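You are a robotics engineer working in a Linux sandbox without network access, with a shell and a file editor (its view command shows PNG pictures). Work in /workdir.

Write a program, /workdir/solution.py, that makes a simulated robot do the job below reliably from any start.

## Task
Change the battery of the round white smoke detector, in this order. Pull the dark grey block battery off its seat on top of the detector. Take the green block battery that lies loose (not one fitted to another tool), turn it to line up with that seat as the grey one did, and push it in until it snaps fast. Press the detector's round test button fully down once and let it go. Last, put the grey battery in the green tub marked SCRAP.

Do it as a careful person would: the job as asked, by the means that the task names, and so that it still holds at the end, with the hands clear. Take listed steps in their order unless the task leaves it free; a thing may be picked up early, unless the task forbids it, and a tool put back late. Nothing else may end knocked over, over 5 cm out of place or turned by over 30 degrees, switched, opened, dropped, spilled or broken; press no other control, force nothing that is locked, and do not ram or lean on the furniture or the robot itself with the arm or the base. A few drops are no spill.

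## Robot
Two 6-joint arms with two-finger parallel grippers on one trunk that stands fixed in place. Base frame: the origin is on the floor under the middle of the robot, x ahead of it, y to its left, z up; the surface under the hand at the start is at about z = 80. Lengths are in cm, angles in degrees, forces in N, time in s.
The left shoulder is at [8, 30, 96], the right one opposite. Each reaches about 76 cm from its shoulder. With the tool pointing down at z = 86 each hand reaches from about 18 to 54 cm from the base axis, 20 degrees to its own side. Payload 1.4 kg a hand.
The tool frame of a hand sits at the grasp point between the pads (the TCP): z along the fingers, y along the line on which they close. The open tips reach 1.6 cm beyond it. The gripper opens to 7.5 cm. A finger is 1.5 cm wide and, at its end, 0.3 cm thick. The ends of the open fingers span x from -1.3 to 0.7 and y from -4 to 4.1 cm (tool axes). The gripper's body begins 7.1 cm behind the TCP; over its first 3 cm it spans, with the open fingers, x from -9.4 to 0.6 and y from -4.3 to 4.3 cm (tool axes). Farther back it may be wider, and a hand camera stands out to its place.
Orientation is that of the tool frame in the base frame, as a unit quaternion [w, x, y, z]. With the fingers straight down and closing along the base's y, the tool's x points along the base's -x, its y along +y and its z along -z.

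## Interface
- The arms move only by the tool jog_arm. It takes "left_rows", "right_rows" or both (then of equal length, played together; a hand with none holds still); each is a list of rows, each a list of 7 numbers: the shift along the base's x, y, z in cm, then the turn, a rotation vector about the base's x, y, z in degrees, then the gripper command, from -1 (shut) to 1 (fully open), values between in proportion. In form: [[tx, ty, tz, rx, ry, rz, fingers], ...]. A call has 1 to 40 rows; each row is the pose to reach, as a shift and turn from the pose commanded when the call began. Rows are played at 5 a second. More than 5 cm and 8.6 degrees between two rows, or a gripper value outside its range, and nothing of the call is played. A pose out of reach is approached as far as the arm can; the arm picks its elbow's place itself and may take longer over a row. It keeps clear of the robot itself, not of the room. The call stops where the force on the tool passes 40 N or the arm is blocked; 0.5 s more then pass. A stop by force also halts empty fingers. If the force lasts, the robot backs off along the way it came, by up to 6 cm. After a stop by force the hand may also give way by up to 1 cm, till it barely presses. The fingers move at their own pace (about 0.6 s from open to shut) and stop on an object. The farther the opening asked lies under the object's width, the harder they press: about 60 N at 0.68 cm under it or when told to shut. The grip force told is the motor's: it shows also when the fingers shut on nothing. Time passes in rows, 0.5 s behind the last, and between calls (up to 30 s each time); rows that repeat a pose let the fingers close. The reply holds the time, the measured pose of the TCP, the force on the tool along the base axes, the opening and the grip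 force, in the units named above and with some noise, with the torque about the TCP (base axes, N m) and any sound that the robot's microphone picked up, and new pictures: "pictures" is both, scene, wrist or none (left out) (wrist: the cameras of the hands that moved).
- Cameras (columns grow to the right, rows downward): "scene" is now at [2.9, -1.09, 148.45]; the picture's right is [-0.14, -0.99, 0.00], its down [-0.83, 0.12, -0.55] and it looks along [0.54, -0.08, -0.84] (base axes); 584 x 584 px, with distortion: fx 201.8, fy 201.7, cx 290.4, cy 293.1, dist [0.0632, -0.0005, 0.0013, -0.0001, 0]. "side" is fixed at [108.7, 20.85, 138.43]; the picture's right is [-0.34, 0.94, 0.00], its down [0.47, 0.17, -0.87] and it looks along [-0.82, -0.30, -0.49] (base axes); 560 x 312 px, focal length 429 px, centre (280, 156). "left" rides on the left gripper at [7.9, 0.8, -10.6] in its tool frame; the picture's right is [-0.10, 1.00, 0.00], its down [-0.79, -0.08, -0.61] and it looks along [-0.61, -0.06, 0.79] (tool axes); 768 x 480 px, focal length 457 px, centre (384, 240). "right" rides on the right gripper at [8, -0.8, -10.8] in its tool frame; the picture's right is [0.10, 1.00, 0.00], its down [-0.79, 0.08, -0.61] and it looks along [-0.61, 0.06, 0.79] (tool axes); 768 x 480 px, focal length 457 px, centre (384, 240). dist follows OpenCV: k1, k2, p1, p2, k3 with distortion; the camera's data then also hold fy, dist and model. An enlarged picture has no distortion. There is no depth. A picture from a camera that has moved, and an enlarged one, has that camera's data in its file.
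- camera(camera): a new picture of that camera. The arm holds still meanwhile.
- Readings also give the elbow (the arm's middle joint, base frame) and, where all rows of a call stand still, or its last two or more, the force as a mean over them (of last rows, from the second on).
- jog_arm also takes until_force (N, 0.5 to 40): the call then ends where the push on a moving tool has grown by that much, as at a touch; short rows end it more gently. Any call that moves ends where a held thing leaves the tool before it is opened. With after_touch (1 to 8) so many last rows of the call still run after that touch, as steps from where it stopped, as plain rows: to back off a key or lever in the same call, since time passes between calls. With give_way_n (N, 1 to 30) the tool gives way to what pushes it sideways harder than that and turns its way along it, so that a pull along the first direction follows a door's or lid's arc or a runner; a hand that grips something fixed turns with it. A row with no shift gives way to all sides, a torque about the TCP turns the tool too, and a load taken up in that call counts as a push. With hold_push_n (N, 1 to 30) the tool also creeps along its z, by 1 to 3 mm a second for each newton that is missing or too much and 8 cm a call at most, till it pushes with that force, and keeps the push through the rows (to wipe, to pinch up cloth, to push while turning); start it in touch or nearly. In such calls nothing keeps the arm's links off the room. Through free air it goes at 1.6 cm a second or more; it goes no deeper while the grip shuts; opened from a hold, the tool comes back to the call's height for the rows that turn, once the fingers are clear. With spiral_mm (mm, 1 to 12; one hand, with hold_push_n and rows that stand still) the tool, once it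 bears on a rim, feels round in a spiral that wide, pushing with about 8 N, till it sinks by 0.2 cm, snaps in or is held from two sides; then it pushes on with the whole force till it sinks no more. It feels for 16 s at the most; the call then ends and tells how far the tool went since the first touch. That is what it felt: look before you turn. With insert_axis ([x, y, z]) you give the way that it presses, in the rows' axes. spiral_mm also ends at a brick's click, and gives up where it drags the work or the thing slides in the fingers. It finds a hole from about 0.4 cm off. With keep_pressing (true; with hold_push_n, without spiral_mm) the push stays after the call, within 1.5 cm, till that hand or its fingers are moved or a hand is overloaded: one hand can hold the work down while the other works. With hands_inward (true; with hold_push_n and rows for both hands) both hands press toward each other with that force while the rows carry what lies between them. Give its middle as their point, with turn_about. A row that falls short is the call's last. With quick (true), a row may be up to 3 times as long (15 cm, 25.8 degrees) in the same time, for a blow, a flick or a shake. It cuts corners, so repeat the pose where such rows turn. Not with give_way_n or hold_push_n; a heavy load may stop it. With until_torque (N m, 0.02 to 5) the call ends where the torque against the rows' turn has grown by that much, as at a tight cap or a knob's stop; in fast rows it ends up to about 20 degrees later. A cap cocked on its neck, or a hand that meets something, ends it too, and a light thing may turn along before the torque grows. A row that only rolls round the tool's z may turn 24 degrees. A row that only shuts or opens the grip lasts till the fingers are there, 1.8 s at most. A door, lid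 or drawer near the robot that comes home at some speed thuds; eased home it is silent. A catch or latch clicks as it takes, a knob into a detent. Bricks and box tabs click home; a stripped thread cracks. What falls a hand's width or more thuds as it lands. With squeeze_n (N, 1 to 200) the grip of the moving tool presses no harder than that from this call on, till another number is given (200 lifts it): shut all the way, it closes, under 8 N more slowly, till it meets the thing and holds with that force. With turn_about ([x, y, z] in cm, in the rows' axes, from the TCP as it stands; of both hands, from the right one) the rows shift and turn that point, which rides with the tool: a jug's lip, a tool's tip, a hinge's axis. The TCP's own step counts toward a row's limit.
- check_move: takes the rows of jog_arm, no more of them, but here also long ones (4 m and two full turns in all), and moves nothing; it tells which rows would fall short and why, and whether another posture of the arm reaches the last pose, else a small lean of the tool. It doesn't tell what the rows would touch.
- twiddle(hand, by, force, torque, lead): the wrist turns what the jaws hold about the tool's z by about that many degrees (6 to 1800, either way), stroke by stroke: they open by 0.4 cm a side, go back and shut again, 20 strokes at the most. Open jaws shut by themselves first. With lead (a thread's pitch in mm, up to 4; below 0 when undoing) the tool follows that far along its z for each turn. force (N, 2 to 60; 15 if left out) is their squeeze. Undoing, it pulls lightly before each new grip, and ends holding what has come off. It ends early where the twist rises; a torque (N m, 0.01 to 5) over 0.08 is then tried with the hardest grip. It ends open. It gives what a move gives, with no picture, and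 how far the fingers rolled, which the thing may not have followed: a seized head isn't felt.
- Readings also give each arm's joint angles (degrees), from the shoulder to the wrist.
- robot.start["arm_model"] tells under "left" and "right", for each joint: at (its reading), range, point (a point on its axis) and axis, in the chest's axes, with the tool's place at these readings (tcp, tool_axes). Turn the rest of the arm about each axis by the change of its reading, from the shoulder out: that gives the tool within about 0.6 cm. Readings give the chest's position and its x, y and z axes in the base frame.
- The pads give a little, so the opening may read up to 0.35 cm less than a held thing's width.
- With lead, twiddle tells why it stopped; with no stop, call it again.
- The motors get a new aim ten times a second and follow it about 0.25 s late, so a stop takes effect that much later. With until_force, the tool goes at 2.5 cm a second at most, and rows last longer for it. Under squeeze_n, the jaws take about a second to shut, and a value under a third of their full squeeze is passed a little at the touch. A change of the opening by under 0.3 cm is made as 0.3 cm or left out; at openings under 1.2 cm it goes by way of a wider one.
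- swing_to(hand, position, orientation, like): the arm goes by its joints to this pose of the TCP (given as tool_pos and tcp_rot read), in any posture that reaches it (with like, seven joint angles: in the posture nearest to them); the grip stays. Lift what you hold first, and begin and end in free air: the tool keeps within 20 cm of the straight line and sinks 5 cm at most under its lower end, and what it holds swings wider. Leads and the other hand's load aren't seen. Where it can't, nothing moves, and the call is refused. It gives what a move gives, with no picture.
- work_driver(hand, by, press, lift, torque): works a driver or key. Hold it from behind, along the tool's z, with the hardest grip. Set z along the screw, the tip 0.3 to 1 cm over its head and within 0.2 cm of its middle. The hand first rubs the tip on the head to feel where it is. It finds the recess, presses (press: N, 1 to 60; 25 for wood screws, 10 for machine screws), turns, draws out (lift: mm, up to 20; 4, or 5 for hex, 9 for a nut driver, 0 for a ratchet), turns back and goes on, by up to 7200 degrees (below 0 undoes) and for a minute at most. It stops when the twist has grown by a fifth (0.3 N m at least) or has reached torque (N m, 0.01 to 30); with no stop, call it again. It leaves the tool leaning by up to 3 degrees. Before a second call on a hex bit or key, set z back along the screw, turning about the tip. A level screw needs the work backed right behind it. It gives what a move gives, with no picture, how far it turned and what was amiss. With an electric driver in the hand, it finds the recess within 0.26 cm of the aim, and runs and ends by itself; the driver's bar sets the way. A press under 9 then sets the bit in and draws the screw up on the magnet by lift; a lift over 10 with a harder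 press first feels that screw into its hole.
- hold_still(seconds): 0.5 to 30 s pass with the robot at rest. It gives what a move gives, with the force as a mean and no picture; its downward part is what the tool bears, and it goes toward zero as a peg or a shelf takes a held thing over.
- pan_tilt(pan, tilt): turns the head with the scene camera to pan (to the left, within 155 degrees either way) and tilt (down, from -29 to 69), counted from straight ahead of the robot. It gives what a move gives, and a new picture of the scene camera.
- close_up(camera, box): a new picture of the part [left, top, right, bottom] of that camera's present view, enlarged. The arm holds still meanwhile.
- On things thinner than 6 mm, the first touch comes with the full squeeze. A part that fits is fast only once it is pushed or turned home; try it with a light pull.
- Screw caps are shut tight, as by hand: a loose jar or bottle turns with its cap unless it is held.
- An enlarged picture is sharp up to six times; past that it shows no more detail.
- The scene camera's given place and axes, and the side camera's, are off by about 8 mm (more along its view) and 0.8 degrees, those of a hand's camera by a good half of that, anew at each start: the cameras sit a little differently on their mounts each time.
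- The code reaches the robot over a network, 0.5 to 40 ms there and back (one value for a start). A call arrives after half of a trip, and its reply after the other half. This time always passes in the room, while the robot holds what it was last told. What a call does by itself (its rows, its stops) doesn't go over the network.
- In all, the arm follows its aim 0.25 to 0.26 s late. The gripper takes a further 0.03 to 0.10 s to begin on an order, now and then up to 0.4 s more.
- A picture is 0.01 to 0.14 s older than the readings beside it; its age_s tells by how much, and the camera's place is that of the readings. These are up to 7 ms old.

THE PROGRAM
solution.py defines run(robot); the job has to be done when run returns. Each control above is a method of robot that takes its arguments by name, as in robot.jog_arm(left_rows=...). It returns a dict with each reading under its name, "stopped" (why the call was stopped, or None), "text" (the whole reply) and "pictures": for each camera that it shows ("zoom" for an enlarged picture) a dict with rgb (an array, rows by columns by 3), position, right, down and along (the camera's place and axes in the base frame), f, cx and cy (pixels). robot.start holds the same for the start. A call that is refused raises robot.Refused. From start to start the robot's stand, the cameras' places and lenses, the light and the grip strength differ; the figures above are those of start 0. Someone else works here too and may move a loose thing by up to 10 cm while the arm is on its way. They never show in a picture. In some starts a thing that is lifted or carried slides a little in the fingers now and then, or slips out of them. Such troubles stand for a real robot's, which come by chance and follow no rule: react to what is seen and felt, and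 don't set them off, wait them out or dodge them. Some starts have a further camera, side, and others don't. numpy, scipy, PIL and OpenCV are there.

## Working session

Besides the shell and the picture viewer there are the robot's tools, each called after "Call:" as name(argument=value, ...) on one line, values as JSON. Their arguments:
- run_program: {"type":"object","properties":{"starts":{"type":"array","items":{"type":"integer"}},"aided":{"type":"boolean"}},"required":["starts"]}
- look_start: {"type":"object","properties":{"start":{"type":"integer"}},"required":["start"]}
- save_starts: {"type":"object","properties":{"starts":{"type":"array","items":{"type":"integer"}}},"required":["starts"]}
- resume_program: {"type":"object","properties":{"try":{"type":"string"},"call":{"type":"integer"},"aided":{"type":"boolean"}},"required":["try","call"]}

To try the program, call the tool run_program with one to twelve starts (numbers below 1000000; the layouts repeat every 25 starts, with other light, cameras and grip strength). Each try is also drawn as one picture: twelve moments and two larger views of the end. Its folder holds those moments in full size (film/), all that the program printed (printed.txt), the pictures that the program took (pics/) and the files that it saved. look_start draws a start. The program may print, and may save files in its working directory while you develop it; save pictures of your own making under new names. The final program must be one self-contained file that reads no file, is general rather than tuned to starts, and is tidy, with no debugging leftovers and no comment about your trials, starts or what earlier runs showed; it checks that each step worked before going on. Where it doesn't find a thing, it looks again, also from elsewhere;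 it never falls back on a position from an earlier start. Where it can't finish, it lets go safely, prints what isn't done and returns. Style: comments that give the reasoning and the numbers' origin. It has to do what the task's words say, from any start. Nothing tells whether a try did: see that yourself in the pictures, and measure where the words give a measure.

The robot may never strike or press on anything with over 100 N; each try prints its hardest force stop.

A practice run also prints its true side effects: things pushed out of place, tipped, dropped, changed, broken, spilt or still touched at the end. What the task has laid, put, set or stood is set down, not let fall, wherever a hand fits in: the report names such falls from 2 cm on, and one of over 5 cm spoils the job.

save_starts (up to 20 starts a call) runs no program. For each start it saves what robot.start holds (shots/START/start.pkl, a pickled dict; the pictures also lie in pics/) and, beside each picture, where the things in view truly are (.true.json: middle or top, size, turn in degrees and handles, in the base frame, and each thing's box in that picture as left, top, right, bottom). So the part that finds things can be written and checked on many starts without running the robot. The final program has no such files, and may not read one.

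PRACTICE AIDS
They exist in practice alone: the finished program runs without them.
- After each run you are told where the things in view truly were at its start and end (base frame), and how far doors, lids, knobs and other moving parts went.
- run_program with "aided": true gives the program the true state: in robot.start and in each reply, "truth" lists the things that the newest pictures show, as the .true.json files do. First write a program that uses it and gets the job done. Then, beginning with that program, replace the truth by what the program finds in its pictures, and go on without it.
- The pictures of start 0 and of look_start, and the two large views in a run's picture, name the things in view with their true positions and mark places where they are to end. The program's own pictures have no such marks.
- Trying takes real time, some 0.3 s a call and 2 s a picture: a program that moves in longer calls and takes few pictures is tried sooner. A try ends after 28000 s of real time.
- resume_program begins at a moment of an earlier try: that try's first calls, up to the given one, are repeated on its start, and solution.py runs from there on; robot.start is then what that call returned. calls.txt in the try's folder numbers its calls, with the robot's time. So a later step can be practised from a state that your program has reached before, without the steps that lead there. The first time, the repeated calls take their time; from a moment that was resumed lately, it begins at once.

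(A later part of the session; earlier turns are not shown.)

```bash
cd /workdir; ls dev; wc -l dev/*.py; cat dev/wrap.py
```

```text
__pycache__
ana1.py
ana2.py
ana3.py
build.sh
cal1.py
cal2.py
cal3.py
dbg.py
ed.py
exp_tol.py
fits.pkl
hold_search.py
kin.py
lib.py
mont.py
mot.py
p1_vision.py
p1b_scene.py
p2_arm.py
p3_job.py
plot.py
sol.py
sol_v1.py
t1.py
t2.py
t3.py
t4.py
t5.py
vis.py
wrap.py
    11 dev/ana1.py
    11 dev/ana2.py
    11 dev/ana3.py
    17 dev/cal1.py
    37 dev/cal2.py
    61 dev/cal3.py
    10 dev/dbg.py
     8 dev/ed.py
    26 dev/exp_tol.py
    32 dev/hold_search.py
    42 dev/kin.py
    41 dev/lib.py
    13 dev/mont.py
    40 dev/mot.py
   410 dev/p1_vision.py
   194 dev/p1b_scene.py
   270 dev/p2_arm.py
   549 dev/p3_job.py
    12 dev/plot.py
  1423 dev/sol.py
  1190 dev/sol_v1.py
    15 dev/t1.py
     6 dev/t2.py
    17 dev/t3.py
    36 dev/t4.py
    14 dev/t5.py
   124 dev/vis.py
    51 dev/wrap.py
  4671 total
"""dev wrapper: logs to log.txt, saves overlays"""
import sys, time, traceback, pickle, os; sys.path.insert(0,'/workdir/dev')
import numpy as np, cv2, sol as S, dbg
np.set_printoptions(precision=2,suppress=True,linewidth=220)
TM={}; LOG=None; N=[0]; J=[None]; T={}; CALLS=[0]
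def log(*a): print(*a,file=LOG,flush=True)
def hook(cls,name,after=None,before=None):
    f=getattr(cls,name)
    def g(*a,**k):
        if before: before(*a,**k)
        r=f(*a,**k)
        if after: after(r,*a,**k)
        return r
    setattr(cls,name,g)
def clock(): return f"[{CALLS[0]} t{J[0].link.readings['clock'] if J[0] and hasattr(J[0],'link') else 0:.0f}]"
def on_call(r,self,control,**k):
    CALLS[0]+=1; TM[control]=TM.get(control,0)+time.time()-TM['t']; TM['n'+control]=TM.get('n'+control,0)+1
    for t in r.get('truth',[]) or []: T[t['name']]=t
    for l in r.get('text','').split('\n'):
        if l.startswith('heard'): log(clock(),l)
    if r.get('stopped'): log(clock(),'STOPPED',r['stopped'])
def tr(n):
    t=T.get(n); return f"{t['centre']} y{t['yaw']} t{t['tilt']}" if t else ''
NAMES={'the smoke detector':'smoke detector','the grey battery':'grey block battery','the green battery':'green block battery','the scrap tub':'green offcut tub'}
def save(view,thing,pose):
    N[0]+=1; cv2.imwrite(f'o{N[0]:03d}.jpg',dbg.overlay(S,view,[(thing,pose)])); return f'o{N[0]:03d}'
def ps(p): return f"{p.p} {S.angles(p.R).round(1)}"
def on_locate(r,view,thing,guess,spread,radius): log(clock(),'  locate',thing.name[4:],f'{r.share:.2f}/{r.shown:.2f}',ps(r.pose),'d',(r.pose-guess).round(1),'| true',tr(NAMES[thing.name]),save(view,thing,r.pose))
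def on_above(r,self,view,thing,point): log(clock(),'  above',thing.name[4:],f'{r.share:.2f}',ps(r.pose),'| true',tr(NAMES[thing.name]),save(view,thing,r.pose))
def on_arm(tag):
    def f(r,arm,*a,**k):
        tgt=a[0] if a and isinstance(a[0],S.Pose) else None
        e='' if tgt is None else ((arm.reading()-tgt) if tag=='push' else (arm.pose()-tgt))
        log(clock(),'  ',tag,arm.name[0],[x for x in a if np.isscalar(x)],arm.pose().p,'err',e,'F',arm.link.readings[arm.name+'_contact_force'],'w',arm.width())
    return f
def install():
    hook(S.Link,'call',on_call,lambda *a,**k: TM.__setitem__('t',time.time())); hook(S,'locate',on_locate); hook(S.Job,'fit_from_above',on_above)
    for n in ('settle','touch_down','push','fingers'): hook(S.Arm,n,on_arm(n))
    hook(S.Arm,'take_in',lambda r,a,p: a.width()>7.4 and log(clock(),'  mount',a.name,f'{a.mount.share:.2f}',ps(a.mount.pose)))
    hook(S.Arm,'align',lambda r,a,*x: log(clock(),'    align',a.name,a.offset,S.angles(a.twist).round(1)))
    hook(S.Job,'miss',lambda r,*a: log(clock(),'  MISS',r))
    hook(S.Job,'__init__',before=lambda j,r: J.__setitem__(0,j))
    for n in dir(S.Job):
        if n in ('survey','pin_detector','pull_old','move_old_aside','fit_new','press_button','scrap_old','pick','carry','release','let_go','roll_over'):
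            hook(S.Job,n,before=lambda j,*a,n=n,**k: log(clock(),n,[getattr(x,'name',None) or (ps(x) if isinstance(x,S.Pose) else x) for x in a]))
    S.print=lambda *a: (print(*a),log(clock(),'>>',*a))
def run(robot):
    global LOG
    LOG=open('log.txt','w'); install(); t=time.time()
    try: S.run(robot)
    finally: log(clock(),'END real',round(time.time()-t),{k:round(v) for k,v in TM.items() if k!='t'})
```

```bash
cd /workdir; cat dev/p1_vision.py
```

```text
"""Change the battery of a smoke detector, test it, and scrap the old battery.

The detector stands loose, so the right hand pins it while the left pulls the grey battery off.
The left hand parks that battery on the bench, fits the green one and presses the button; the
right hand, the only one that reaches the tub, then sets the grey battery down in it.

The arms' readings are some millimetres and degrees off, while the seat forgives about 2 mm and
3 degrees. So the head camera only tells where to look, and every grasp and fit is steered by
outlines that are matched in the hand's own camera. Lengths are in cm, angles in degrees.
"""
import re
from collections import namedtuple

import cv2
import numpy as np
from scipy.spatial.transform import Rotation

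# ------------------------------------------------------------------------------------ geometry

AHEAD, LEFT, UP = np.eye(3)


def unit(v):
    return v / np.linalg.norm(v, axis=-1, keepdims=True)


def turn(vector):
    return Rotation.from_rotvec(np.radians(vector)).as_matrix()


def angles(matrix):
    return np.degrees(Rotation.from_matrix(matrix).as_rotvec())


def heading(matrix):
    return np.degrees(np.arctan2(matrix[1, 0], matrix[0, 0]))


def between(a, b):
    """The angle between two directions."""
    return np.degrees(np.arctan2(np.linalg.norm(np.cross(a, b)), a @ b))


def apart(a, b):
    """Distance between two points as seen from above."""
    return np.linalg.norm((a - b)[..., :2], axis=-1)


class Pose:
    """A place p and a set of axes R (its columns)."""

    def __init__(self, p=(0, 0, 0), R=np.eye(3)):
        self.p, self.R = np.array(p, float), R

    def __matmul__(self, other):
        return Pose(self.points(other.p), self.R @ other.R)

    def __add__(self, step):
        """Shifted and turned in place by six numbers, as in a row of jog_arm."""
        return Pose(self.p + step[:3], turn(step[3:]) @ self.R)

    def __sub__(self, other):
        return np.r_[self.p - other.p, angles(self.R @ other.R.T)]

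    def inverse(self):
        return Pose(-self.p @ self.R, self.R.T)

    def points(self, local):
        return np.asarray(local) @ self.R.T + self.p

    def local(self, points):
        return (points - self.p) @ self.R

    def shifted(self, shift):
        return Pose(self.p + shift, self.R)

    def raised(self, height):
        return self.shifted(height * UP)


def level(p, yaw=0.0):
    return Pose(p, turn(yaw * UP))


# -------------------------------------------------------------------------------------- shapes
# Sizes are those of the parts themselves, measured in calibrated close-ups. An outline is a
# function of the eye's place in the part's axes. It gives edge points as rows of (point,
# direction of the edge, outward direction), and for each whether its inside is surely darker.

BENCH = 80.0                              # height of the work surface, from the robot's data
BATTERY = np.array([2.3, 1.3, 0.85])      # half sizes; its origin is its middle
TUB = np.array([7.2, 10.2, 3.5])          # half sizes at the rim; its origin is its middle
TUB_WALL, TUB_FLOOR = 0.9, 0.3            # from the rim's outside to the inside; floor thickness
RADIUS, TOP = 5.5, 3.0                    # the detector; its origin is the middle of its foot
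SEAT = Pose((0.0, 2.0, 3.95))             # a battery that has snapped fast, in those axes
BUTTON = np.array([0.0, -2.2, 3.9])       # middle of the button's top
BUTTON_RADIUS = 1.19
LAMP = np.array([2.785, -1.193, TOP])
TIP = 1.57                                # the finger tips lie this far beyond the TCP
# A finger's outline for its own camera, down the back and up the pad (y counts from the pad).
FINGER = np.array([[0.79, 1.32, -3.03], [0.67, 0.70, -1.22], [0.61, 0.25, TIP],
                   [0.53, 0.0, TIP], [-0.62, 0.0, TIP], [-2.84, 0.0, -1.39]])
FINGER_AT_RIM = np.array([[0.9, 1.7, -4.3], [-4.4, 0.0, -3.5]])   # 6 cm over the leaning tips
FINGER_ROOT = np.array([[1.0, 2.4, -5.7], [1.1, 0.0, -7.1], [-7.0, 0.0, -7.1]])


def corners(half):
    return half * (2 * np.array(list(np.ndindex(2, 2, 2))) - 1)


def extent(battery, direction):
    """Half a battery's size along a direction."""
    return np.abs(direction @ battery.R) @ BATTERY


def squared(battery, direction):
    """A battery turned as little as brings one of its faces square to a direction."""
    face = max(np.r_[battery.R.T, -battery.R.T], key=lambda axis: axis @ direction)
    swing = between(face, direction) * unit(np.cross(face, direction) + 1e-12)
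    return Pose(battery.p, turn(swing) @ battery.R)


def line(start, end, outward, step):
    count = max(2, int(np.linalg.norm(end - start) / step))
    points = start + np.outer((np.arange(count) + 0.5) / count, end - start)
    return np.stack(np.broadcast_arrays(points, unit(end - start), outward), 1)


def ring(middle, radius, count):
    angle = (np.arange(count) + 0.5) * 2 * np.pi / count
    outward = np.c_[np.cos(angle), np.sin(angle), np.zeros(count)]
    return np.stack([middle + radius * outward, np.cross(UP, outward), outward], 1)


def box_edges(eye, half, rounding, step, graze=0.0, axes=(0, 1, 2)):
    """A box's outline: the edges that have one face turned to the eye and the other away.

    A face counts as turned away unless the sine of the eye's angle over it passes graze.
    """
    core, limit, edges = half - rounding, half + graze * np.linalg.norm(eye), []
    for a in axes:
        b, c, along = (a + 1) % 3, (a + 2) % 3, np.eye(3)[a]
        for sign_b, sign_c in ((-1, -1), (-1, 1), (1, -1), (1, 1)):
            if (sign_b * eye[b] > limit[b]) != (sign_c * eye[c] > limit[c]):
                middle = np.zeros(3)
                middle[[b, c]] = sign_b * core[b], sign_c * core[c]
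                outward = unit(np.cross(along, middle - eye))
                outward *= np.sign(outward @ middle)
                middle += rounding * outward
                span = (core[a] - 0.1) * along
                edges.append(line(middle - span, middle + span, outward, step))
    return np.concatenate(edges)


def joined(dark, either=()):
    edges = np.concatenate([*dark, *either])
    return edges, np.arange(len(edges)) < sum(map(len, dark))


def battery_outline(eye):
    """A face seen at under 9 degrees mirrors the bench and loses its own colour."""
    return joined([box_edges(eye, BATTERY, 0.25, 0.12, graze=0.15)])


def tub_outline(eye):
    """Of each wall the rim, or the foot where its outside shows; without the round corners."""
    edges = []
    for outward in (AHEAD, LEFT, -AHEAD, -LEFT):
        middle, span = TUB * (outward + UP), (TUB - 1.3) * np.cross(UP, outward)
        if unit(eye - middle) @ outward > 0.23:
            middle = TUB * (outward - UP) - 0.5 * outward      # the rim stands out over the foot
        edges.append(line(middle - span, middle + span, outward, 0.6))
    return joined(edges)


def detector_outline(eye):
    """The 24 dark vent slots show in any light; lamp and button tell which way it is turned."""
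    def facing(edges, slope=0.0):
        return np.sum(unit(eye - edges[:, 0]) * unit(edges[:, 2] + slope * UP), 1)

    slots = []
    for k in range(24):
        slot = level((0, 0, 0), 15 * k) @ Pose((5.545, 0, 0.985))
        seen_from = slot.local(eye)
        if unit(seen_from)[0] > 0.15:
            edges = box_edges(seen_from, np.array([0.04, 0.15, 0.595]), 0.0, 0.25, axes=(1, 2))
            edges = edges @ slot.R.T
            edges[:, 0] += slot.p
            slots.append(edges)
    rim = ring(TOP * UP, 4.785, 96)
    shoulder = ring(1.93 * UP, 5.478, 96)
    shoulder = shoulder[(facing(shoulder) < 0) & (facing(shoulder, 0.65) > 0.1)]
    foot = ring(0 * UP, 5.485, 72)
    foot = foot[facing(foot) > 0.15]
    # Of the lamp and the button, the foot shows on the near side and the top on the far side.
    lamp = ring(LAMP, 0.426, 20)
    lamp[facing(lamp) < 0, 0, 2] += 0.09
    button = ring(np.r_[BUTTON[:2], TOP], BUTTON_RADIUS, 32)
    far = facing(button) < 0
    grazed = unit(np.cross(button[:, 1], button[:, 0] + 0.8 * UP - eye))
    grazed *= np.sign(np.sum(grazed * (button[:, 2] + UP), 1))[:, None]
    button[far, 0] += ((BUTTON[2] - TOP - 0.2) * UP + 0.2 * (grazed - button[:, 2]))[far]
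    return joined([*slots, lamp], [rim, shoulder, foot, button])


def finger_points(points, side, opening):
    return (points + LEFT * opening / 2) * [1, side, 1]


def open_fingers_outline(_eye):
    edges = []
    for side in (-1, 1):
        points = finger_points(FINGER, side, 7.5)
        outward = np.array([LEFT * side, LEFT * side, AHEAD + UP, -LEFT * side, -LEFT * side])
        edges += [line(*row, 0.12) for row in zip(points, points[1:], outward)]
    return joined(edges)


# channel: what sets it off from its surroundings; detail: pixels a cm at which it is sought.
Thing = namedtuple("Thing", "name outline channel detail")
DETECTOR = Thing("the smoke detector", detector_outline, "light", 16)
OLD = Thing("the grey battery", battery_outline, "light", 16)
NEW = Thing("the green battery", battery_outline, "green", 16)
SCRAP = Thing("the scrap tub", tub_outline, "green", 6)
FINGERS = Thing("the fingers", open_fingers_outline, "light", 30)

# -------------------------------------------------------------------------------------- vision


class View:
    """A picture with its camera."""

    def __init__(self, rgb, camera, focal, centre):
        self.rgb, self.camera, self.focal, self.centre = rgb, camera, focal, centre
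        self.size = np.array(rgb.shape[1::-1])
        r, g, b = cv2.split(cv2.GaussianBlur(rgb.astype(np.float32), (0, 0), 0.7))
        # Logarithm and ratio make the edges' strength independent of the light. In both
        # channels the thing sought is the darker side.
        self.channels = {"light": np.log(0.3 * r + 0.55 * g + 0.15 * b + 40),
                         "green": -3 * (g - 0.65 * r - 0.35 * b) / (r + g + b + 60)}
        self.free = np.ones(rgb.shape[:2], np.uint8)

    @classmethod
    def of(cls, picture, correction=Pose()):
        axes = np.c_[picture["right"], picture["down"], picture["along"]]
        camera = Pose(picture["position"], Rotation.from_matrix(axes).as_matrix())
        centre = np.array([picture["cx"], picture["cy"]]) - 0.5
        return cls(np.asarray(picture["rgb"]), correction @ camera, picture["f"], centre)

    def detail(self, point):
        return self.focal / self.camera.local(point)[2]

    def reduced(self, point, detail):
        """The same view with no more than so many pixels a cm at that point."""
        scale = detail / self.detail(point)
        if not 0 < scale < 0.9:
            return self
        rgb, free = (cv2.resize(image, None, fx=scale, fy=scale, interpolation=cv2.INTER_AREA)
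                     for image in (self.rgb, self.free))
        view = View(rgb, self.camera, self.focal * scale, (self.centre + 0.5) * scale - 0.5)
        view.free = free
        return view

    def project(self, points):
        seen = self.camera.local(points)
        return self.centre + self.focal * seen[..., :2] / np.maximum(seen[..., 2:], 0.5)

    def ray(self, pixel):
        return unit(self.camera.R @ np.r_[(pixel - self.centre) / self.focal, 1])

    def at_height(self, points, height):
        """The points on the same lines of sight that lie at that height."""
        sight = points - self.camera.p
        return self.camera.p + sight * (height - self.camera.p[2]) / sight[..., 2:]

    def box_around(self, points):
        """A box of the picture's own shape, and within it, that shows these points."""
        pixels = np.clip(self.project(points), 0, self.size)
        low, high = pixels.min(0), pixels.max(0)
        span = self.size * np.clip(np.max((high - low) / self.size), 1 / 6, 1)
        low = np.clip((low + high - span) / 2, 0, self.size - span)
        return [int(v) for v in np.r_[low, low + span]]

    def hide(self, points):
        """Leave out what lies behind this convex body, with 4 pixels to spare."""
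        hull = cv2.convexHull(np.round(self.project(points)).astype(np.int32))
        cv2.fillConvexPoly(self.free, hull, 0)
        cv2.polylines(self.free, [hull], True, 0, 8)

    def shows(self, pixels):
        inside = np.all((pixels > 3) & (pixels < self.size - 4), -1)
        cells = np.where(inside[..., None], np.round(pixels), 0).astype(int)
        return inside & (self.free[cells[..., 1], cells[..., 0]] > 0)

    def sample(self, channel, pixels):
        pixels = pixels.astype(np.float32)
        return cv2.remap(self.channels[channel], pixels[..., 0], pixels[..., 1],
                         cv2.INTER_LINEAR, borderMode=cv2.BORDER_REPLICATE)

    def outline(self, thing, pose):
        """A thing's edge points: in space, in the picture, outward there, and if dark inside."""
        edges, dark = thing.outline(pose.local(self.camera.p))
        points, along, outward = np.swapaxes(edges @ pose.R.T, 0, 1)
        points = points + pose.p
        pixels = self.project(points)
        normals = unit(self.project(points + 0.01 * along) - pixels)[:, ::-1] * [-1, 1]
        flipped = np.sum(normals * (self.project(points + 0.01 * outward) - pixels), 1) < 0
        normals[flipped] *= -1
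        return points, pixels, normals, dark


def search(view, thing, guesses, radius):
    """Slide each guess's outline over the picture by up to radius; the poses, best match first.

    Only the edges' directions count, not their contrast. Each has 2 pixels of play, so it is
    enough to try every second pixel.
    """
    view = view.reduced(guesses[0].p, thing.detail)
    smooth = cv2.GaussianBlur(view.channels[thing.channel], (0, 0), 1.0)
    slope = np.dstack([cv2.Sobel(smooth, cv2.CV_32F, *order) / 8 for order in ((1, 0), (0, 1))])
    slope /= np.linalg.norm(slope, axis=2, keepdims=True) + 0.02
    reach = int(radius * view.detail(guesses[0].p) / 2) + 1
    maps = {}
    for sector, dark in np.ndindex(16, 2):
        match = slope @ np.float32([np.cos(sector * np.pi / 8), np.sin(sector * np.pi / 8)])
        match = (np.maximum(match, 0) if dark else np.abs(match)) ** 3 * view.free
        match = cv2.dilate(match, np.ones((5, 5), np.uint8))[::2, ::2]
        maps[sector, dark] = np.pad(match - match.mean(), 2 * reach)
    found, width = [], 2 * reach + 1
    for guess in guesses:
        _, pixels, normals, dark = view.outline(thing, guess)
        sectors = np.round(np.arctan2(normals[:, 1], normals[:, 0]) * 8 / np.pi).astype(int) % 16
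        total = np.zeros((width, width), np.float32)
        for (u, v), *key in zip(np.round(pixels / 2).astype(int) + reach, sectors, dark):
            window = maps[tuple(key)][v:v + width, u:u + width]
            if min(u, v) >= 0 and window.shape == total.shape:
                total += window
        shift = 2 * (np.array(np.unravel_index(total.argmax(), total.shape))[::-1] - reach)
        # A shift in the picture is a swing about the camera.
        sight = guess.p - view.camera.p
        swing = turn(np.degrees(np.cross(unit(sight), view.ray(view.project(guess.p) + shift))))
        found.append((total.max() / len(pixels),
                      Pose(view.camera.p + swing @ sight, swing @ guess.R)))
    return [pose for _, pose in sorted(found, key=lambda item: -item[0])]


def nearest_edges(view, channel, pixels, normals, dark, reach):
    """For each outline point, how far out (in pixels) the picture's edge lies, and its slope."""
    steps = np.arange(-reach - 2, reach + 3)
    across = pixels[:, None] + steps[:, None] * normals[:, None]
    along = normals[:, None, ::-1] * [-1, 1]
    profile = np.mean([view.sample(channel, across + k * along) for k in (-2, 0, 2)], 0)
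    slope = (profile[:, 2:] - profile[:, :-2]) / 2
    slope = np.where(dark[:, None], slope, np.abs(slope))
    before, here, after, steps = slope[:, :-2], slope[:, 1:-1], slope[:, 2:], steps[2:-2]
    peaks = np.where((here >= before) & (here > after) & (here > 0), here, 0)
    best = np.argmax(peaks * np.exp(-(steps / reach) ** 2), 1)
    rows = np.arange(len(best))
    before, here, after, peak = (table[rows, best] for table in (before, here, after, peaks))
    fraction = 0.5 * (before - after) / np.minimum(before - 2 * here + after, -1e-9)
    return steps[best] + np.clip(fraction, -1, 1), peak


# shown: the part of the outline that is in view; share: how much of that part was found.
Fit = namedtuple("Fit", "pose shown share")
FAINT = 0.012     # a slope that grain and wood texture reach by themselves
GOOD = 0.55       # share of an outline that counts as found; clutter reaches about 0.4
SURE = 0.85       # ... and that no wrong pose reaches


def refine(view, thing, start, spread, expected=None):
    """Pull a pose onto the picture's edges by robust least squares.

    spread (3 x cm, 3 x degrees) is how far the pose may be from the expected one (or else from
    the start); it holds what the picture leaves open.
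    """
    pose, expected, prior = start, expected or start, np.diag(1 / np.square(spread))
    for reach in (12, 8, 6, 4, 3, 3):
        outline = view.outline(thing, pose)
        shown = view.shows(outline[1])
        if shown.mean() < 0.25:
            return Fit(start, 0.0, 0.0)
        points, pixels, normals, dark = (part[shown] for part in outline)
        offset, slope = nearest_edges(view, thing.channel, pixels, normals, dark, reach)
        moves = np.concatenate([np.tile(np.eye(3)[:, None], (1, len(points), 1)),
                                np.radians(np.cross(np.eye(3)[:, None], points - pose.p))])
        effect = np.sum((view.project(points + 1e-3 * moves) - pixels) * normals, 2).T / 1e-3
        step = np.zeros(6)
        for scatter in np.linspace(reach / 2, max(reach / 5, 0.8), 4):
            outlying = ((offset - effect @ step) / scatter) ** 2
            weight = slope ** 2 / (slope ** 2 + FAINT ** 2) / (2 * scatter * (1 + outlying)) ** 2
            step = np.linalg.solve(effect.T @ (weight[:, None] * effect) + prior,
                                   effect.T @ (weight * offset) + prior @ (expected - pose))
        pose = pose + step
    found = (np.abs(offset - effect @ step) < 1.5) & (slope > FAINT)
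    return Fit(pose, shown.mean(), found.mean())


def best(fits):
    return max(fits, key=lambda fit: fit.shown * fit.share)


def locate(view, thing, guess, spread, radius):
    """Find a thing within radius of a guess, in all six degrees of freedom."""
    draws = np.random.default_rng(0).normal(size=(60, 6)) * spread
    starts = search(view, thing, [guess] + [guess + draw for draw in draws], radius)[:4]
    coarse = view.reduced(guess.p, 1.5 * thing.detail)
    fit = best(refine(coarse, thing, start, spread, guess) for start in starts)
    fine = view.reduced(guess.p, 8 * thing.detail)
    return fit._replace(pose=refine(fine, thing, fit.pose, spread, guess).pose)
```

```bash
cd /workdir; cat dev/p1b_scene.py
```

```text
# --------------------------------------------------------------------------------------- scene

STANCES = Pose(), Pose(R=turn(90 * AHEAD)), Pose(R=turn(90 * LEFT))   # flat, on its side, on end
FLIPS = [Pose(R=turn(180 * axis)) for axis in (0 * UP, UP, AHEAD, LEFT)]   # all of one outline
CELL = 0.2                                # of the map of the tub's floor


def tone(view, channel, battery):
    """A channel's value on a battery, away from its edges and the print along its middle."""
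    pixels = view.project(battery.points(corners(0.55 * BATTERY)))
    return np.median(view.sample(channel, pixels[None]))


def is_grey(greenness):
    """The green battery reads 0.4 to 0.8, the grey one about 0, copper and wood under -0.2."""
    return (greenness > -0.12) & (greenness < 0.15)


def has_colour(view, thing, battery):
    greenness = -tone(view, "green", battery)
    return greenness > 0.25 if thing is NEW else is_grey(greenness)


def top_strip(view, battery, half_length, half_width):
    """The strip along a battery's top that bears its print, as if seen from straight above."""
    x, y = np.meshgrid(*(np.arange(-half, half, 0.05) for half in (half_length, half_width)))
    points = np.dstack([x, y, np.full_like(x, BATTERY[2])])
    return view.sample("light", view.project(battery.points(points)))


class Scene(dict):
    """The newest pose of each thing, and the means to find it in a view from above."""

    lettering = None                      # the grey battery's print, as it read on the seat

    def seat(self):
        return self[DETECTOR] @ SEAT

    def on_seat(self, thing):
        return np.linalg.norm(self[thing].p - self.seat().p) < 0.8

    def in_tub(self, points):
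        return np.all(np.abs(self[SCRAP].local(points)[..., :2]) < TUB[:2] - TUB_WALL, -1)

    def gap(self, points, moving):
        """The least room between these points and the things that stand still."""
        gaps = []
        for top, radius in ((TOP * UP, RADIUS), (BUTTON, BUTTON_RADIUS)):
            top = self[DETECTOR].points(top)
            gaps.append(np.maximum(apart(points, top) - radius, points[..., 2] - top[2]))
        for thing, half in ((SCRAP, TUB), (OLD, BATTERY), (NEW, BATTERY)):
            if thing is not moving:
                gaps.append(np.max(np.abs(self[thing].local(points)) - half, -1))
        return np.min(gaps)

    # Finding

    def grounded(self, view, thing, pose):
        """Slide a pose along the line of sight till it rests on the detector or the bench."""
        rest, height = squared(pose, UP).R, TUB[2] if thing is SCRAP else 0.0
        if thing in (OLD, NEW):
            height = extent(Pose(R=rest), UP)
            on_top = view.at_height(pose.p, BENCH + TOP + height)
            if apart(on_top, self[DETECTOR].p) < RADIUS - 0.7:
                return Pose(on_top, rest)
        return Pose(view.at_height(pose.p, BENCH + height), rest)

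    def guesses(self, view, thing, point):
        """The ways in which a thing may rest where this point is seen."""
        if thing is DETECTOR:                  # its slots repeat every 15 degrees
            poses = [level(point, yaw) for yaw in range(-6, 7, 3)]
        elif thing is SCRAP:
            poses = [level(point, yaw) for yaw in range(-90, 90, 6)]
        else:
            poses = [level(point, yaw) @ stance for yaw in range(-90, 90, 10) for stance in STANCES]
        return [self.grounded(view, thing, pose) for pose in poses]

    def fit_near(self, view, thing, point):
        """The best fit of a thing near a point, in whichever way it may rest."""
        def fit(guesses, radius):
            reduced = view.reduced(point, 1.5 * thing.detail)
            return best(refine(reduced, thing, squared(pose, UP), (1.5, 1.5, 1.5, 1, 1, 5))
                        for pose in search(view, thing, guesses, radius)[:5])

        # The camera may be 3 cm off along its view, which shows in the size of the large things.
        sight = unit(point - view.camera.p)
        depths = (0,) if thing in (OLD, NEW) else (-3, -1.5, 0, 1.5, 3)
        found = fit([guess.shifted(depth * sight) for guess in self.guesses(view, thing, point)
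                     for depth in depths], 3)
        if thing is DETECTOR:
            found = fit([found.pose @ level((0, 0, 0), yaw) for yaw in range(0, 360, 15)], 0.3)
        return found._replace(pose=self.grounded(view, thing, found.pose))

    def stands_out(self, view, thing, pose):
        """Whether a battery has its colour, and differs from most of what lies around it."""
        if thing not in (OLD, NEW):
            return True
        outside = corners(BATTERY + [1.0, 1.0, 0.0])
        outside = np.r_[outside, outside * [0, 1, 1], outside * [1, 0, 1]]
        around = view.sample(thing.channel, view.project(pose.points(outside))[None])
        contrast = np.percentile(around, 40) - tone(view, thing.channel, pose)
        return contrast > 0.2 and has_colour(view, thing, pose)

    def candidates(self, thing, wide):
        """Where a thing may be: where it last was, then all over the bench, likeliest first."""
        if thing in self:
            yield self[thing].p
        elif thing is OLD:
            yield self.seat().p
        places = [np.array([x, y, BENCH]) for x in (38, 49, 60) for y in range(-44, 45, 11)]
        guesses = [guess for place in places for guess in self.guesses(wide, thing, place)]
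        for pose in search(wide, thing, guesses, 7):
            pose = self.grounded(wide, thing, pose)
            if self.stands_out(wide, thing, pose):
                yield pose.p

    def find(self, thing, wide, close_up):
        """Seek a thing in a wide view, and check up to six places in close-ups."""
        tried, found = [], []
        for point in self.candidates(thing, wide):
            if any(apart(point, other) < 2 for other in tried):
                continue
            tried.append(point)
            view = close_up(point + corners(np.array([11.0, 15.0, 1.0])))
            fit = self.fit_near(view, thing, point)
            if fit.shown * fit.share > GOOD + 0.1 and self.stands_out(view, thing, fit.pose):
                found.append((fit, view))
            if len(tried) == 6 or found and found[-1][0].share > SURE - 0.05:
                break
        if not found:
            return thing is OLD and self.find_in_tub(close_up(self[SCRAP].points(corners(TUB))))
        fit, view = max(found, key=lambda pair: pair[0].share)
        self[thing] = self.oriented(view, fit.pose) if thing is NEW else fit.pose
        if thing is OLD and self.lettering is None and self.on_seat(OLD):
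            self.lettering = top_strip(view, self.nearest_flip(fit.pose, self.seat()), 1.75, 0.4)
        return True

    @staticmethod
    def nearest_flip(battery, other):
        return max((battery @ flip for flip in FLIPS), key=lambda pose: np.sum(pose.R * other.R))

    def oriented(self, view, battery):
        """Tell the green battery's top and front by its print, which is like the grey one's.

        The print matches by about 0.95, read backwards by 0.75, and a blank face by 0.1. So a
        face that is out of sight counts 0.3, and the way it lay before has a small lead.
        """
        def match(pose):
            if self.lettering is None or unit(view.camera.p - pose.p) @ pose.R[:, 2] < 0.35:
                return 0.3
            strip = top_strip(view, pose, 2.1, 0.7)
            return cv2.matchTemplate(strip, self.lettering, cv2.TM_CCOEFF_NORMED).max()

        as_before = self.nearest_flip(battery, self.get(NEW, self.seat()))
        poses = [as_before @ flip for flip in FLIPS]
        return poses[np.argmax(np.array([match(pose) for pose in poses]) + [0.08, 0, 0, 0])]

    # Inside the tub

    def floor_map(self, view):
        """A grid over the tub's floor in the tub's axes, and its greenness (nan where hidden)."""
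        x, y = np.meshgrid(*(np.arange(-half, half, CELL) for half in TUB[:2] - TUB_WALL),
                           indexing="ij")
        # What lies there is about 1.6 cm thick, so its outline is traced at half that height.
        grid = np.dstack([x, y, np.full_like(x, TUB_FLOOR + 0.8 - TUB[2])])
        points = self[SCRAP].points(grid)
        pixels = view.project(points)
        shown = view.shows(pixels) & self.in_tub(view.at_height(points, BENCH + 2 * TUB[2]))
        return grid, np.where(shown, -view.sample("green", pixels), np.nan)

    def find_in_tub(self, view):
        """On that dark floor the grey battery has no clear edges; it is the one grey patch."""
        grid, greenness = self.floor_map(view)
        patch = cv2.blur(is_grey(greenness).astype(np.float32), (7, 7))
        if patch.max() < 0.85:
            return False
        self[OLD] = Pose(self[SCRAP].points(grid[patch == patch.max()].mean(0)))
        return True

    def free_floor(self, view, battery, hand):
        """How to shift a battery from the tub's middle to where the floor has most room.

        Its pose and the points of the hand, which keep 6 mm from the walls, are in the tub's axes.
        """
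        grid, greenness = self.floor_map(view)
        footprint = np.array([extent(battery, LEFT) + 0.6, extent(battery, AHEAD) + 0.3])
        window = tuple(np.round(2 * footprint / CELL).astype(int) | 1)
        room = cv2.blur((greenness > 0).astype(np.float32), window, borderType=cv2.BORDER_CONSTANT)
        shifts = grid * [1, 1, 0]
        body = np.abs(shifts[:, :, None] + np.r_[hand, battery.points(corners(BATTERY))])
        room[np.any(body[..., :2] > TUB[:2] - TUB_WALL - 0.6, (2, 3))] = -1
        return shifts.reshape(-1, 3)[np.argmax(room - 0.005 * np.linalg.norm(shifts, axis=2))]
```

```bash
cd /workdir; cat dev/p2_arm.py
```

```text
# ---------------------------------------------------------------------------------------- arms

STIFFNESS = np.array([80, 80, 80, 10, 10, 10.0])         # N m a radian, from pushing on the bench
STICKING = np.array([0.25, 0.85, 0.6, 0.4, 0.4, 0.3])    # degrees of lag before a joint gives way
DOWN = np.diag([-1.0, 1.0, -1.0])                        # fingers down, closing along y
OPEN = 7.5
STRETCH = 11.0        # an arm that is 12 cm off its aim counts as blocked, and lets off


class Setback(Exception):
    """A step went wrong; the scene has to be looked at anew before it is tried again."""


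class Surprise(Setback):
    """A thing was seen to lie otherwise than planned for; it is enough to plan again."""


class Link:
    """The robot, with its newest readings and what it has heard."""

    def __init__(self, robot):
        self.robot, self.readings, self.sounds = robot, robot.start, []

    def call(self, control, **arguments):
        try:
            reply = getattr(self.robot, control)(**arguments)
        except self.robot.Refused as refusal:
            raise Setback(f"{control} was refused: {refusal}") from None
        if "left_tool_pos" in reply:
            self.readings = reply
        self.sounds += re.findall(r"heard: (.*)", reply.get("text", ""))
        return reply

    def heard(self, sound):
        return any(sound in entry for entry in self.sounds)


class Head:
    """The head's camera, turned to the bench; its close-ups have no distortion."""

    def __init__(self, link):
        self.link = link
        self.whole = View.of(link.call("pan_tilt", pan=0, tilt=55)["pictures"]["scene"])

    def look(self, around):
        reply = self.link.call("close_up", camera="scene", box=self.whole.box_around(around))
        return View.of(reply["pictures"]["zoom"])


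class Chain:
    """An arm's joints, after robot.start["arm_model"]."""

    def __init__(self, model, chest):
        used = np.any(model["axis"], axis=1)
        self.axes, self.points, self.home, self.range = (
            np.array(model[key], float)[used] for key in ("axis", "point", "at", "range"))
        self.range[2, 0] += 8                  # a nearly straight elbow makes small moves jerky
        self.chest = chest
        self.tool = Pose(model["tcp"], turn(angles(np.transpose(model["tool_axes"]))))

    def forward(self, joints):
        """The tool's pose, and how it changes with each degree of each joint."""
        frame, axes, points = self.chest, [], []
        turns = turn(unit(self.axes) * (joints - self.home)[:, None])
        for axis, point, matrix in zip(self.axes, self.points, turns):
            axes.append(frame.R @ axis)
            points.append(frame.points(point))
            frame = frame @ Pose(point - matrix @ point, matrix)
        tool = frame @ self.tool
        return tool, np.c_[np.radians(np.cross(axes, tool.p - points)), axes].T

    def solve(self, pose):
        """Joint angles for a pose, whatever their limits; None if the arm is too short."""
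        joints = self.home.copy()
        for _ in range(30):
            tool, effect = self.forward(joints)
            miss = pose - tool
            if np.abs(miss).max() < 1e-3:
                return joints
            step = np.linalg.lstsq(effect, miss, rcond=None)[0]
            joints += step * min(1, 20 / np.abs(step).max())
        return None

    def wind_up(self, joints, push):
        """How far beyond these angles to aim for a downward push at the finger tips.

        The joints are springs of unequal strength, so aiming straight down would skid.
        """
        tool, effect = self.forward(joints)
        force = -push * UP
        load = np.r_[np.degrees(force) / 100, np.cross(TIP / 100 * tool.R[:, 2], force)]
        return np.degrees(effect.T @ load / STIFFNESS)


class Arm:
    """One arm. Its poses are in the head camera's frame, which the readings are corrected to."""

    def __init__(self, link, name):
        self.link, self.name = link, name
        start = link.readings
        chest = Pose(start["chest position"], np.transpose(start["chest axes"]))
        self.chain = Chain(start["arm_model"][name], chest)
        self.aim = self.reading()              # the pose last commanded: rows count from it
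        self.opening = OPEN
        self.held, self.grasp = None, None     # a thing in the fingers, and its pose in the tool
        self.offset, self.twist = np.zeros(3), np.eye(3)       # from the readings to the truth
        self.aligned = False
        self.mount = Fit(Pose(), 0.0, 0.0)     # where the hand's camera sees its own tool
        self.whole = None                      # that camera's whole view, in the tool's axes
        self.take_in(start["pictures"][name])

    def reading(self):
        w, x, y, z = self.link.readings[self.name + "_tcp_rot"]
        return Pose(self.link.readings[self.name + "_tool_pos"],
                    Rotation.from_quat([x, y, z, w]).as_matrix())

    def pose(self):
        reading = self.reading()
        return Pose(reading.p + self.offset, self.twist @ reading.R)

    def as_read(self, pose):
        return Pose(pose.p - self.offset, self.twist.T @ pose.R)

    def width(self):
        return self.link.readings[self.name + "_width"]

    def load(self):
        return self.pose() @ self.grasp

    def holding(self, battery):
        """The tool's pose that has the held battery at this one."""
        return battery @ self.grasp.inverse()

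    def margin(self, pose, push=0.0, lift=0.0):
        """Degrees that the joints have to spare here, also when pushing down or lifted."""
        joints, lifted = (self.chain.solve(self.as_read(pose.raised(up))) for up in (0, lift))
        if joints is None or lifted is None:
            return -np.inf
        used = np.array([joints, joints + self.chain.wind_up(joints, push), lifted])
        return min((used - self.chain.range[:, 0]).min(), (self.chain.range[:, 1] - used).min())

    # Moving

    def command(self, aim, pace=2.5, rest=1):
        """Jog straight to an aim at so many cm a row, and repeat the last row to come to rest."""
        step = aim - self.aim
        count = int(max(np.linalg.norm(step[:3]) / pace, np.linalg.norm(step[3:]) / 6)) + 1
        count = min(count, 40 - rest)
        shares = np.minimum(np.arange(1, count + rest + 1) / count, 1)
        rows = [[*map(float, step * share), 2 * self.opening / OPEN - 1] for share in shares]
        stopped = self.link.call("jog_arm", **{self.name + "_rows": rows})["stopped"]
        self.aim = self.reading() if stopped else aim
        if self.held and self.width() < 1.2:                   # a battery is 1.7 at its thinnest
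            thing, self.held = self.held, None
            raise Setback(f"{thing.name} slipped out of the {self.name} hand")
        if stopped:
            raise Setback(f"the {self.name} arm stopped: {stopped}")

    def fingers(self, opening):
        self.opening = opening
        self.command(self.aim, rest=3)

    def go(self, pose, pace=2.5):
        """Move to a pose, aiming past it by the lag that friction and sag will leave.

        The present lag is kept, except that a joint which has to turn back is first relieved
        of it. Only 0.4 of its sticking is added, as more makes it overshoot.
        """
        target, now = self.as_read(pose), self.reading()
        joints = self.chain.solve(target)
        if joints is None:
            raise Setback(f"the {self.name} arm does not reach that far")
        effect = self.chain.forward(joints)[1]
        way, lag = np.linalg.solve(effect, np.c_[target - now, self.aim - now]).T
        lag = np.clip(lag, -2.2 * STICKING, 2.2 * STICKING)
        due = np.clip(way / (0.25 * STICKING), -1, 1)
        lag += due * np.maximum(0.4 * STICKING - np.sign(way) * lag, 0)
        self.command(target + effect @ lag, pace)

    def via(self, pose, pace=2.5):
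        """Go by a waypoint, drawn in toward the shoulder as far as the arm's reach demands."""
        inward = unit((self.chain.chest.points(self.chain.points[0]) - pose.p) * [1, 1, 0])
        nearer = (pose.shifted(step * inward) for step in range(12))
        self.go(next((near for near in nearer if self.margin(near) > 0), pose), pace)

    def settle(self, pose, within=0.1, pace=1.0):
        """Correct until the tool is this near sideways, and twice that in height."""
        for _ in range(6):
            self.go(pose, pace)
            miss = pose - self.pose()
            if (np.linalg.norm(miss[:2]) < within and abs(miss[2]) < 2 * within
                    and np.linalg.norm(miss[3:]) < 8 * within):
                return
        if np.linalg.norm(miss[:3]) > 0.8:
            raise Setback(f"the {self.name} hand does not get to its place")

    def touch_down(self, pose, doubt=0.0):
        """Lower the tool till it rests on something near this pose, with 2 to 3 N.

        The force reading is mostly friction at that level; but the arm gives about 3 mm a
        newton, so a touch shows plainly as a tool that no longer follows its aim.
        """
        self.settle(pose.raised(doubt + 0.7), 0.15)
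        self.go(pose.raised(doubt), 0.5)
        heights = [self.reading().p[2]]
        while len(heights) < 3 or heights[-3] - heights[-1] > 0.2:
            if self.pose().p[2] < pose.p[2] - 1.5:
                raise Setback(f"the {self.name} hand finds nothing to rest on")
            self.command(self.aim.raised(-0.35), rest=0)
            heights.append(self.reading().p[2])

    def push(self, anchor, force, pace=1.0):
        """Push down (or pull up, below 0) with so many newtons, from a reading at rest."""
        joints = self.chain.solve(anchor)
        if joints is None:
            raise Setback(f"the {self.name} arm is stretched too far")
        wind, rest = self.chain.wind_up(joints, force), self.chain.forward(joints)[0]
        stretch = np.linalg.norm(self.chain.forward(joints + wind)[0].p - rest.p)
        wind *= STRETCH / max(stretch, STRETCH)
        self.command(anchor + (self.chain.forward(joints + wind)[0] - rest), pace)

    # Seeing

    def look(self, around=None):
        """A view from the hand's camera: the whole one, or a close-up of these points."""
        if around is None:
            picture = self.link.call("camera", camera=self.name)["pictures"][self.name]
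            self.take_in(picture)
        else:
            box = self.whole.box_around(self.mount.pose.points(self.pose().local(around)))
            picture = self.link.call("close_up", camera=self.name, box=box)["pictures"]["zoom"]
        view = View.of(picture, self.pose() @ (self.reading() @ self.mount.pose).inverse())
        for side in (-1, 1):
            for part in (FINGER[1:], np.r_[FINGER[[0, 1, 5]], FINGER_ROOT]):
                view.hide(self.pose().points(finger_points(part, side, self.width())))
        return view

    def take_in(self, picture):
        """The camera sits up to 1 cm off its given place; the open fingers show how."""
        self.whole = View.of(picture, self.reading().inverse())
        if self.width() > OPEN - 0.05 and self.mount.share < 0.95:
            sight = unit(self.whole.camera.p)
            guesses = [Pose(depth * sight) for depth in np.arange(-1.6, 1.7, 0.4)]
            fits = [refine(self.whole, FINGERS, start, (1, 1, 1, 0.4, 0.4, 0.4))
                    for start in search(self.whole, FINGERS, guesses, 1.6)[:2]]
            self.mount = best([self.mount, *fits])

    def look_past_load(self, around=None):
        view = self.look(around)
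        if self.held:
            view.hide(self.load().points(corners(BATTERY)))
        return view

    def see_load(self):
        """Find the held battery anew, as it can slide and pivot between the pads."""
        view = self.look(self.load().points(corners(BATTERY + 1.2)))
        view.camera = self.pose().inverse() @ view.camera
        fit = locate(view, self.held, self.grasp, (0.8, 0.1, 0.8, 1, 8, 1), 1.5)
        if fit.share < GOOD:
            raise Setback(f"{self.held.name} cannot be made out in the fingers")
        self.grasp = fit.pose

    def align(self, seen, known):
        """Correct the readings so that the detector, as seen, stands level where it is known."""
        in_tool = self.pose().inverse() @ seen
        self.twist = known.R @ seen.R.T @ self.twist
        self.offset = self.offset + known.p - (self.pose() @ in_tool).p
        self.aligned = True
```

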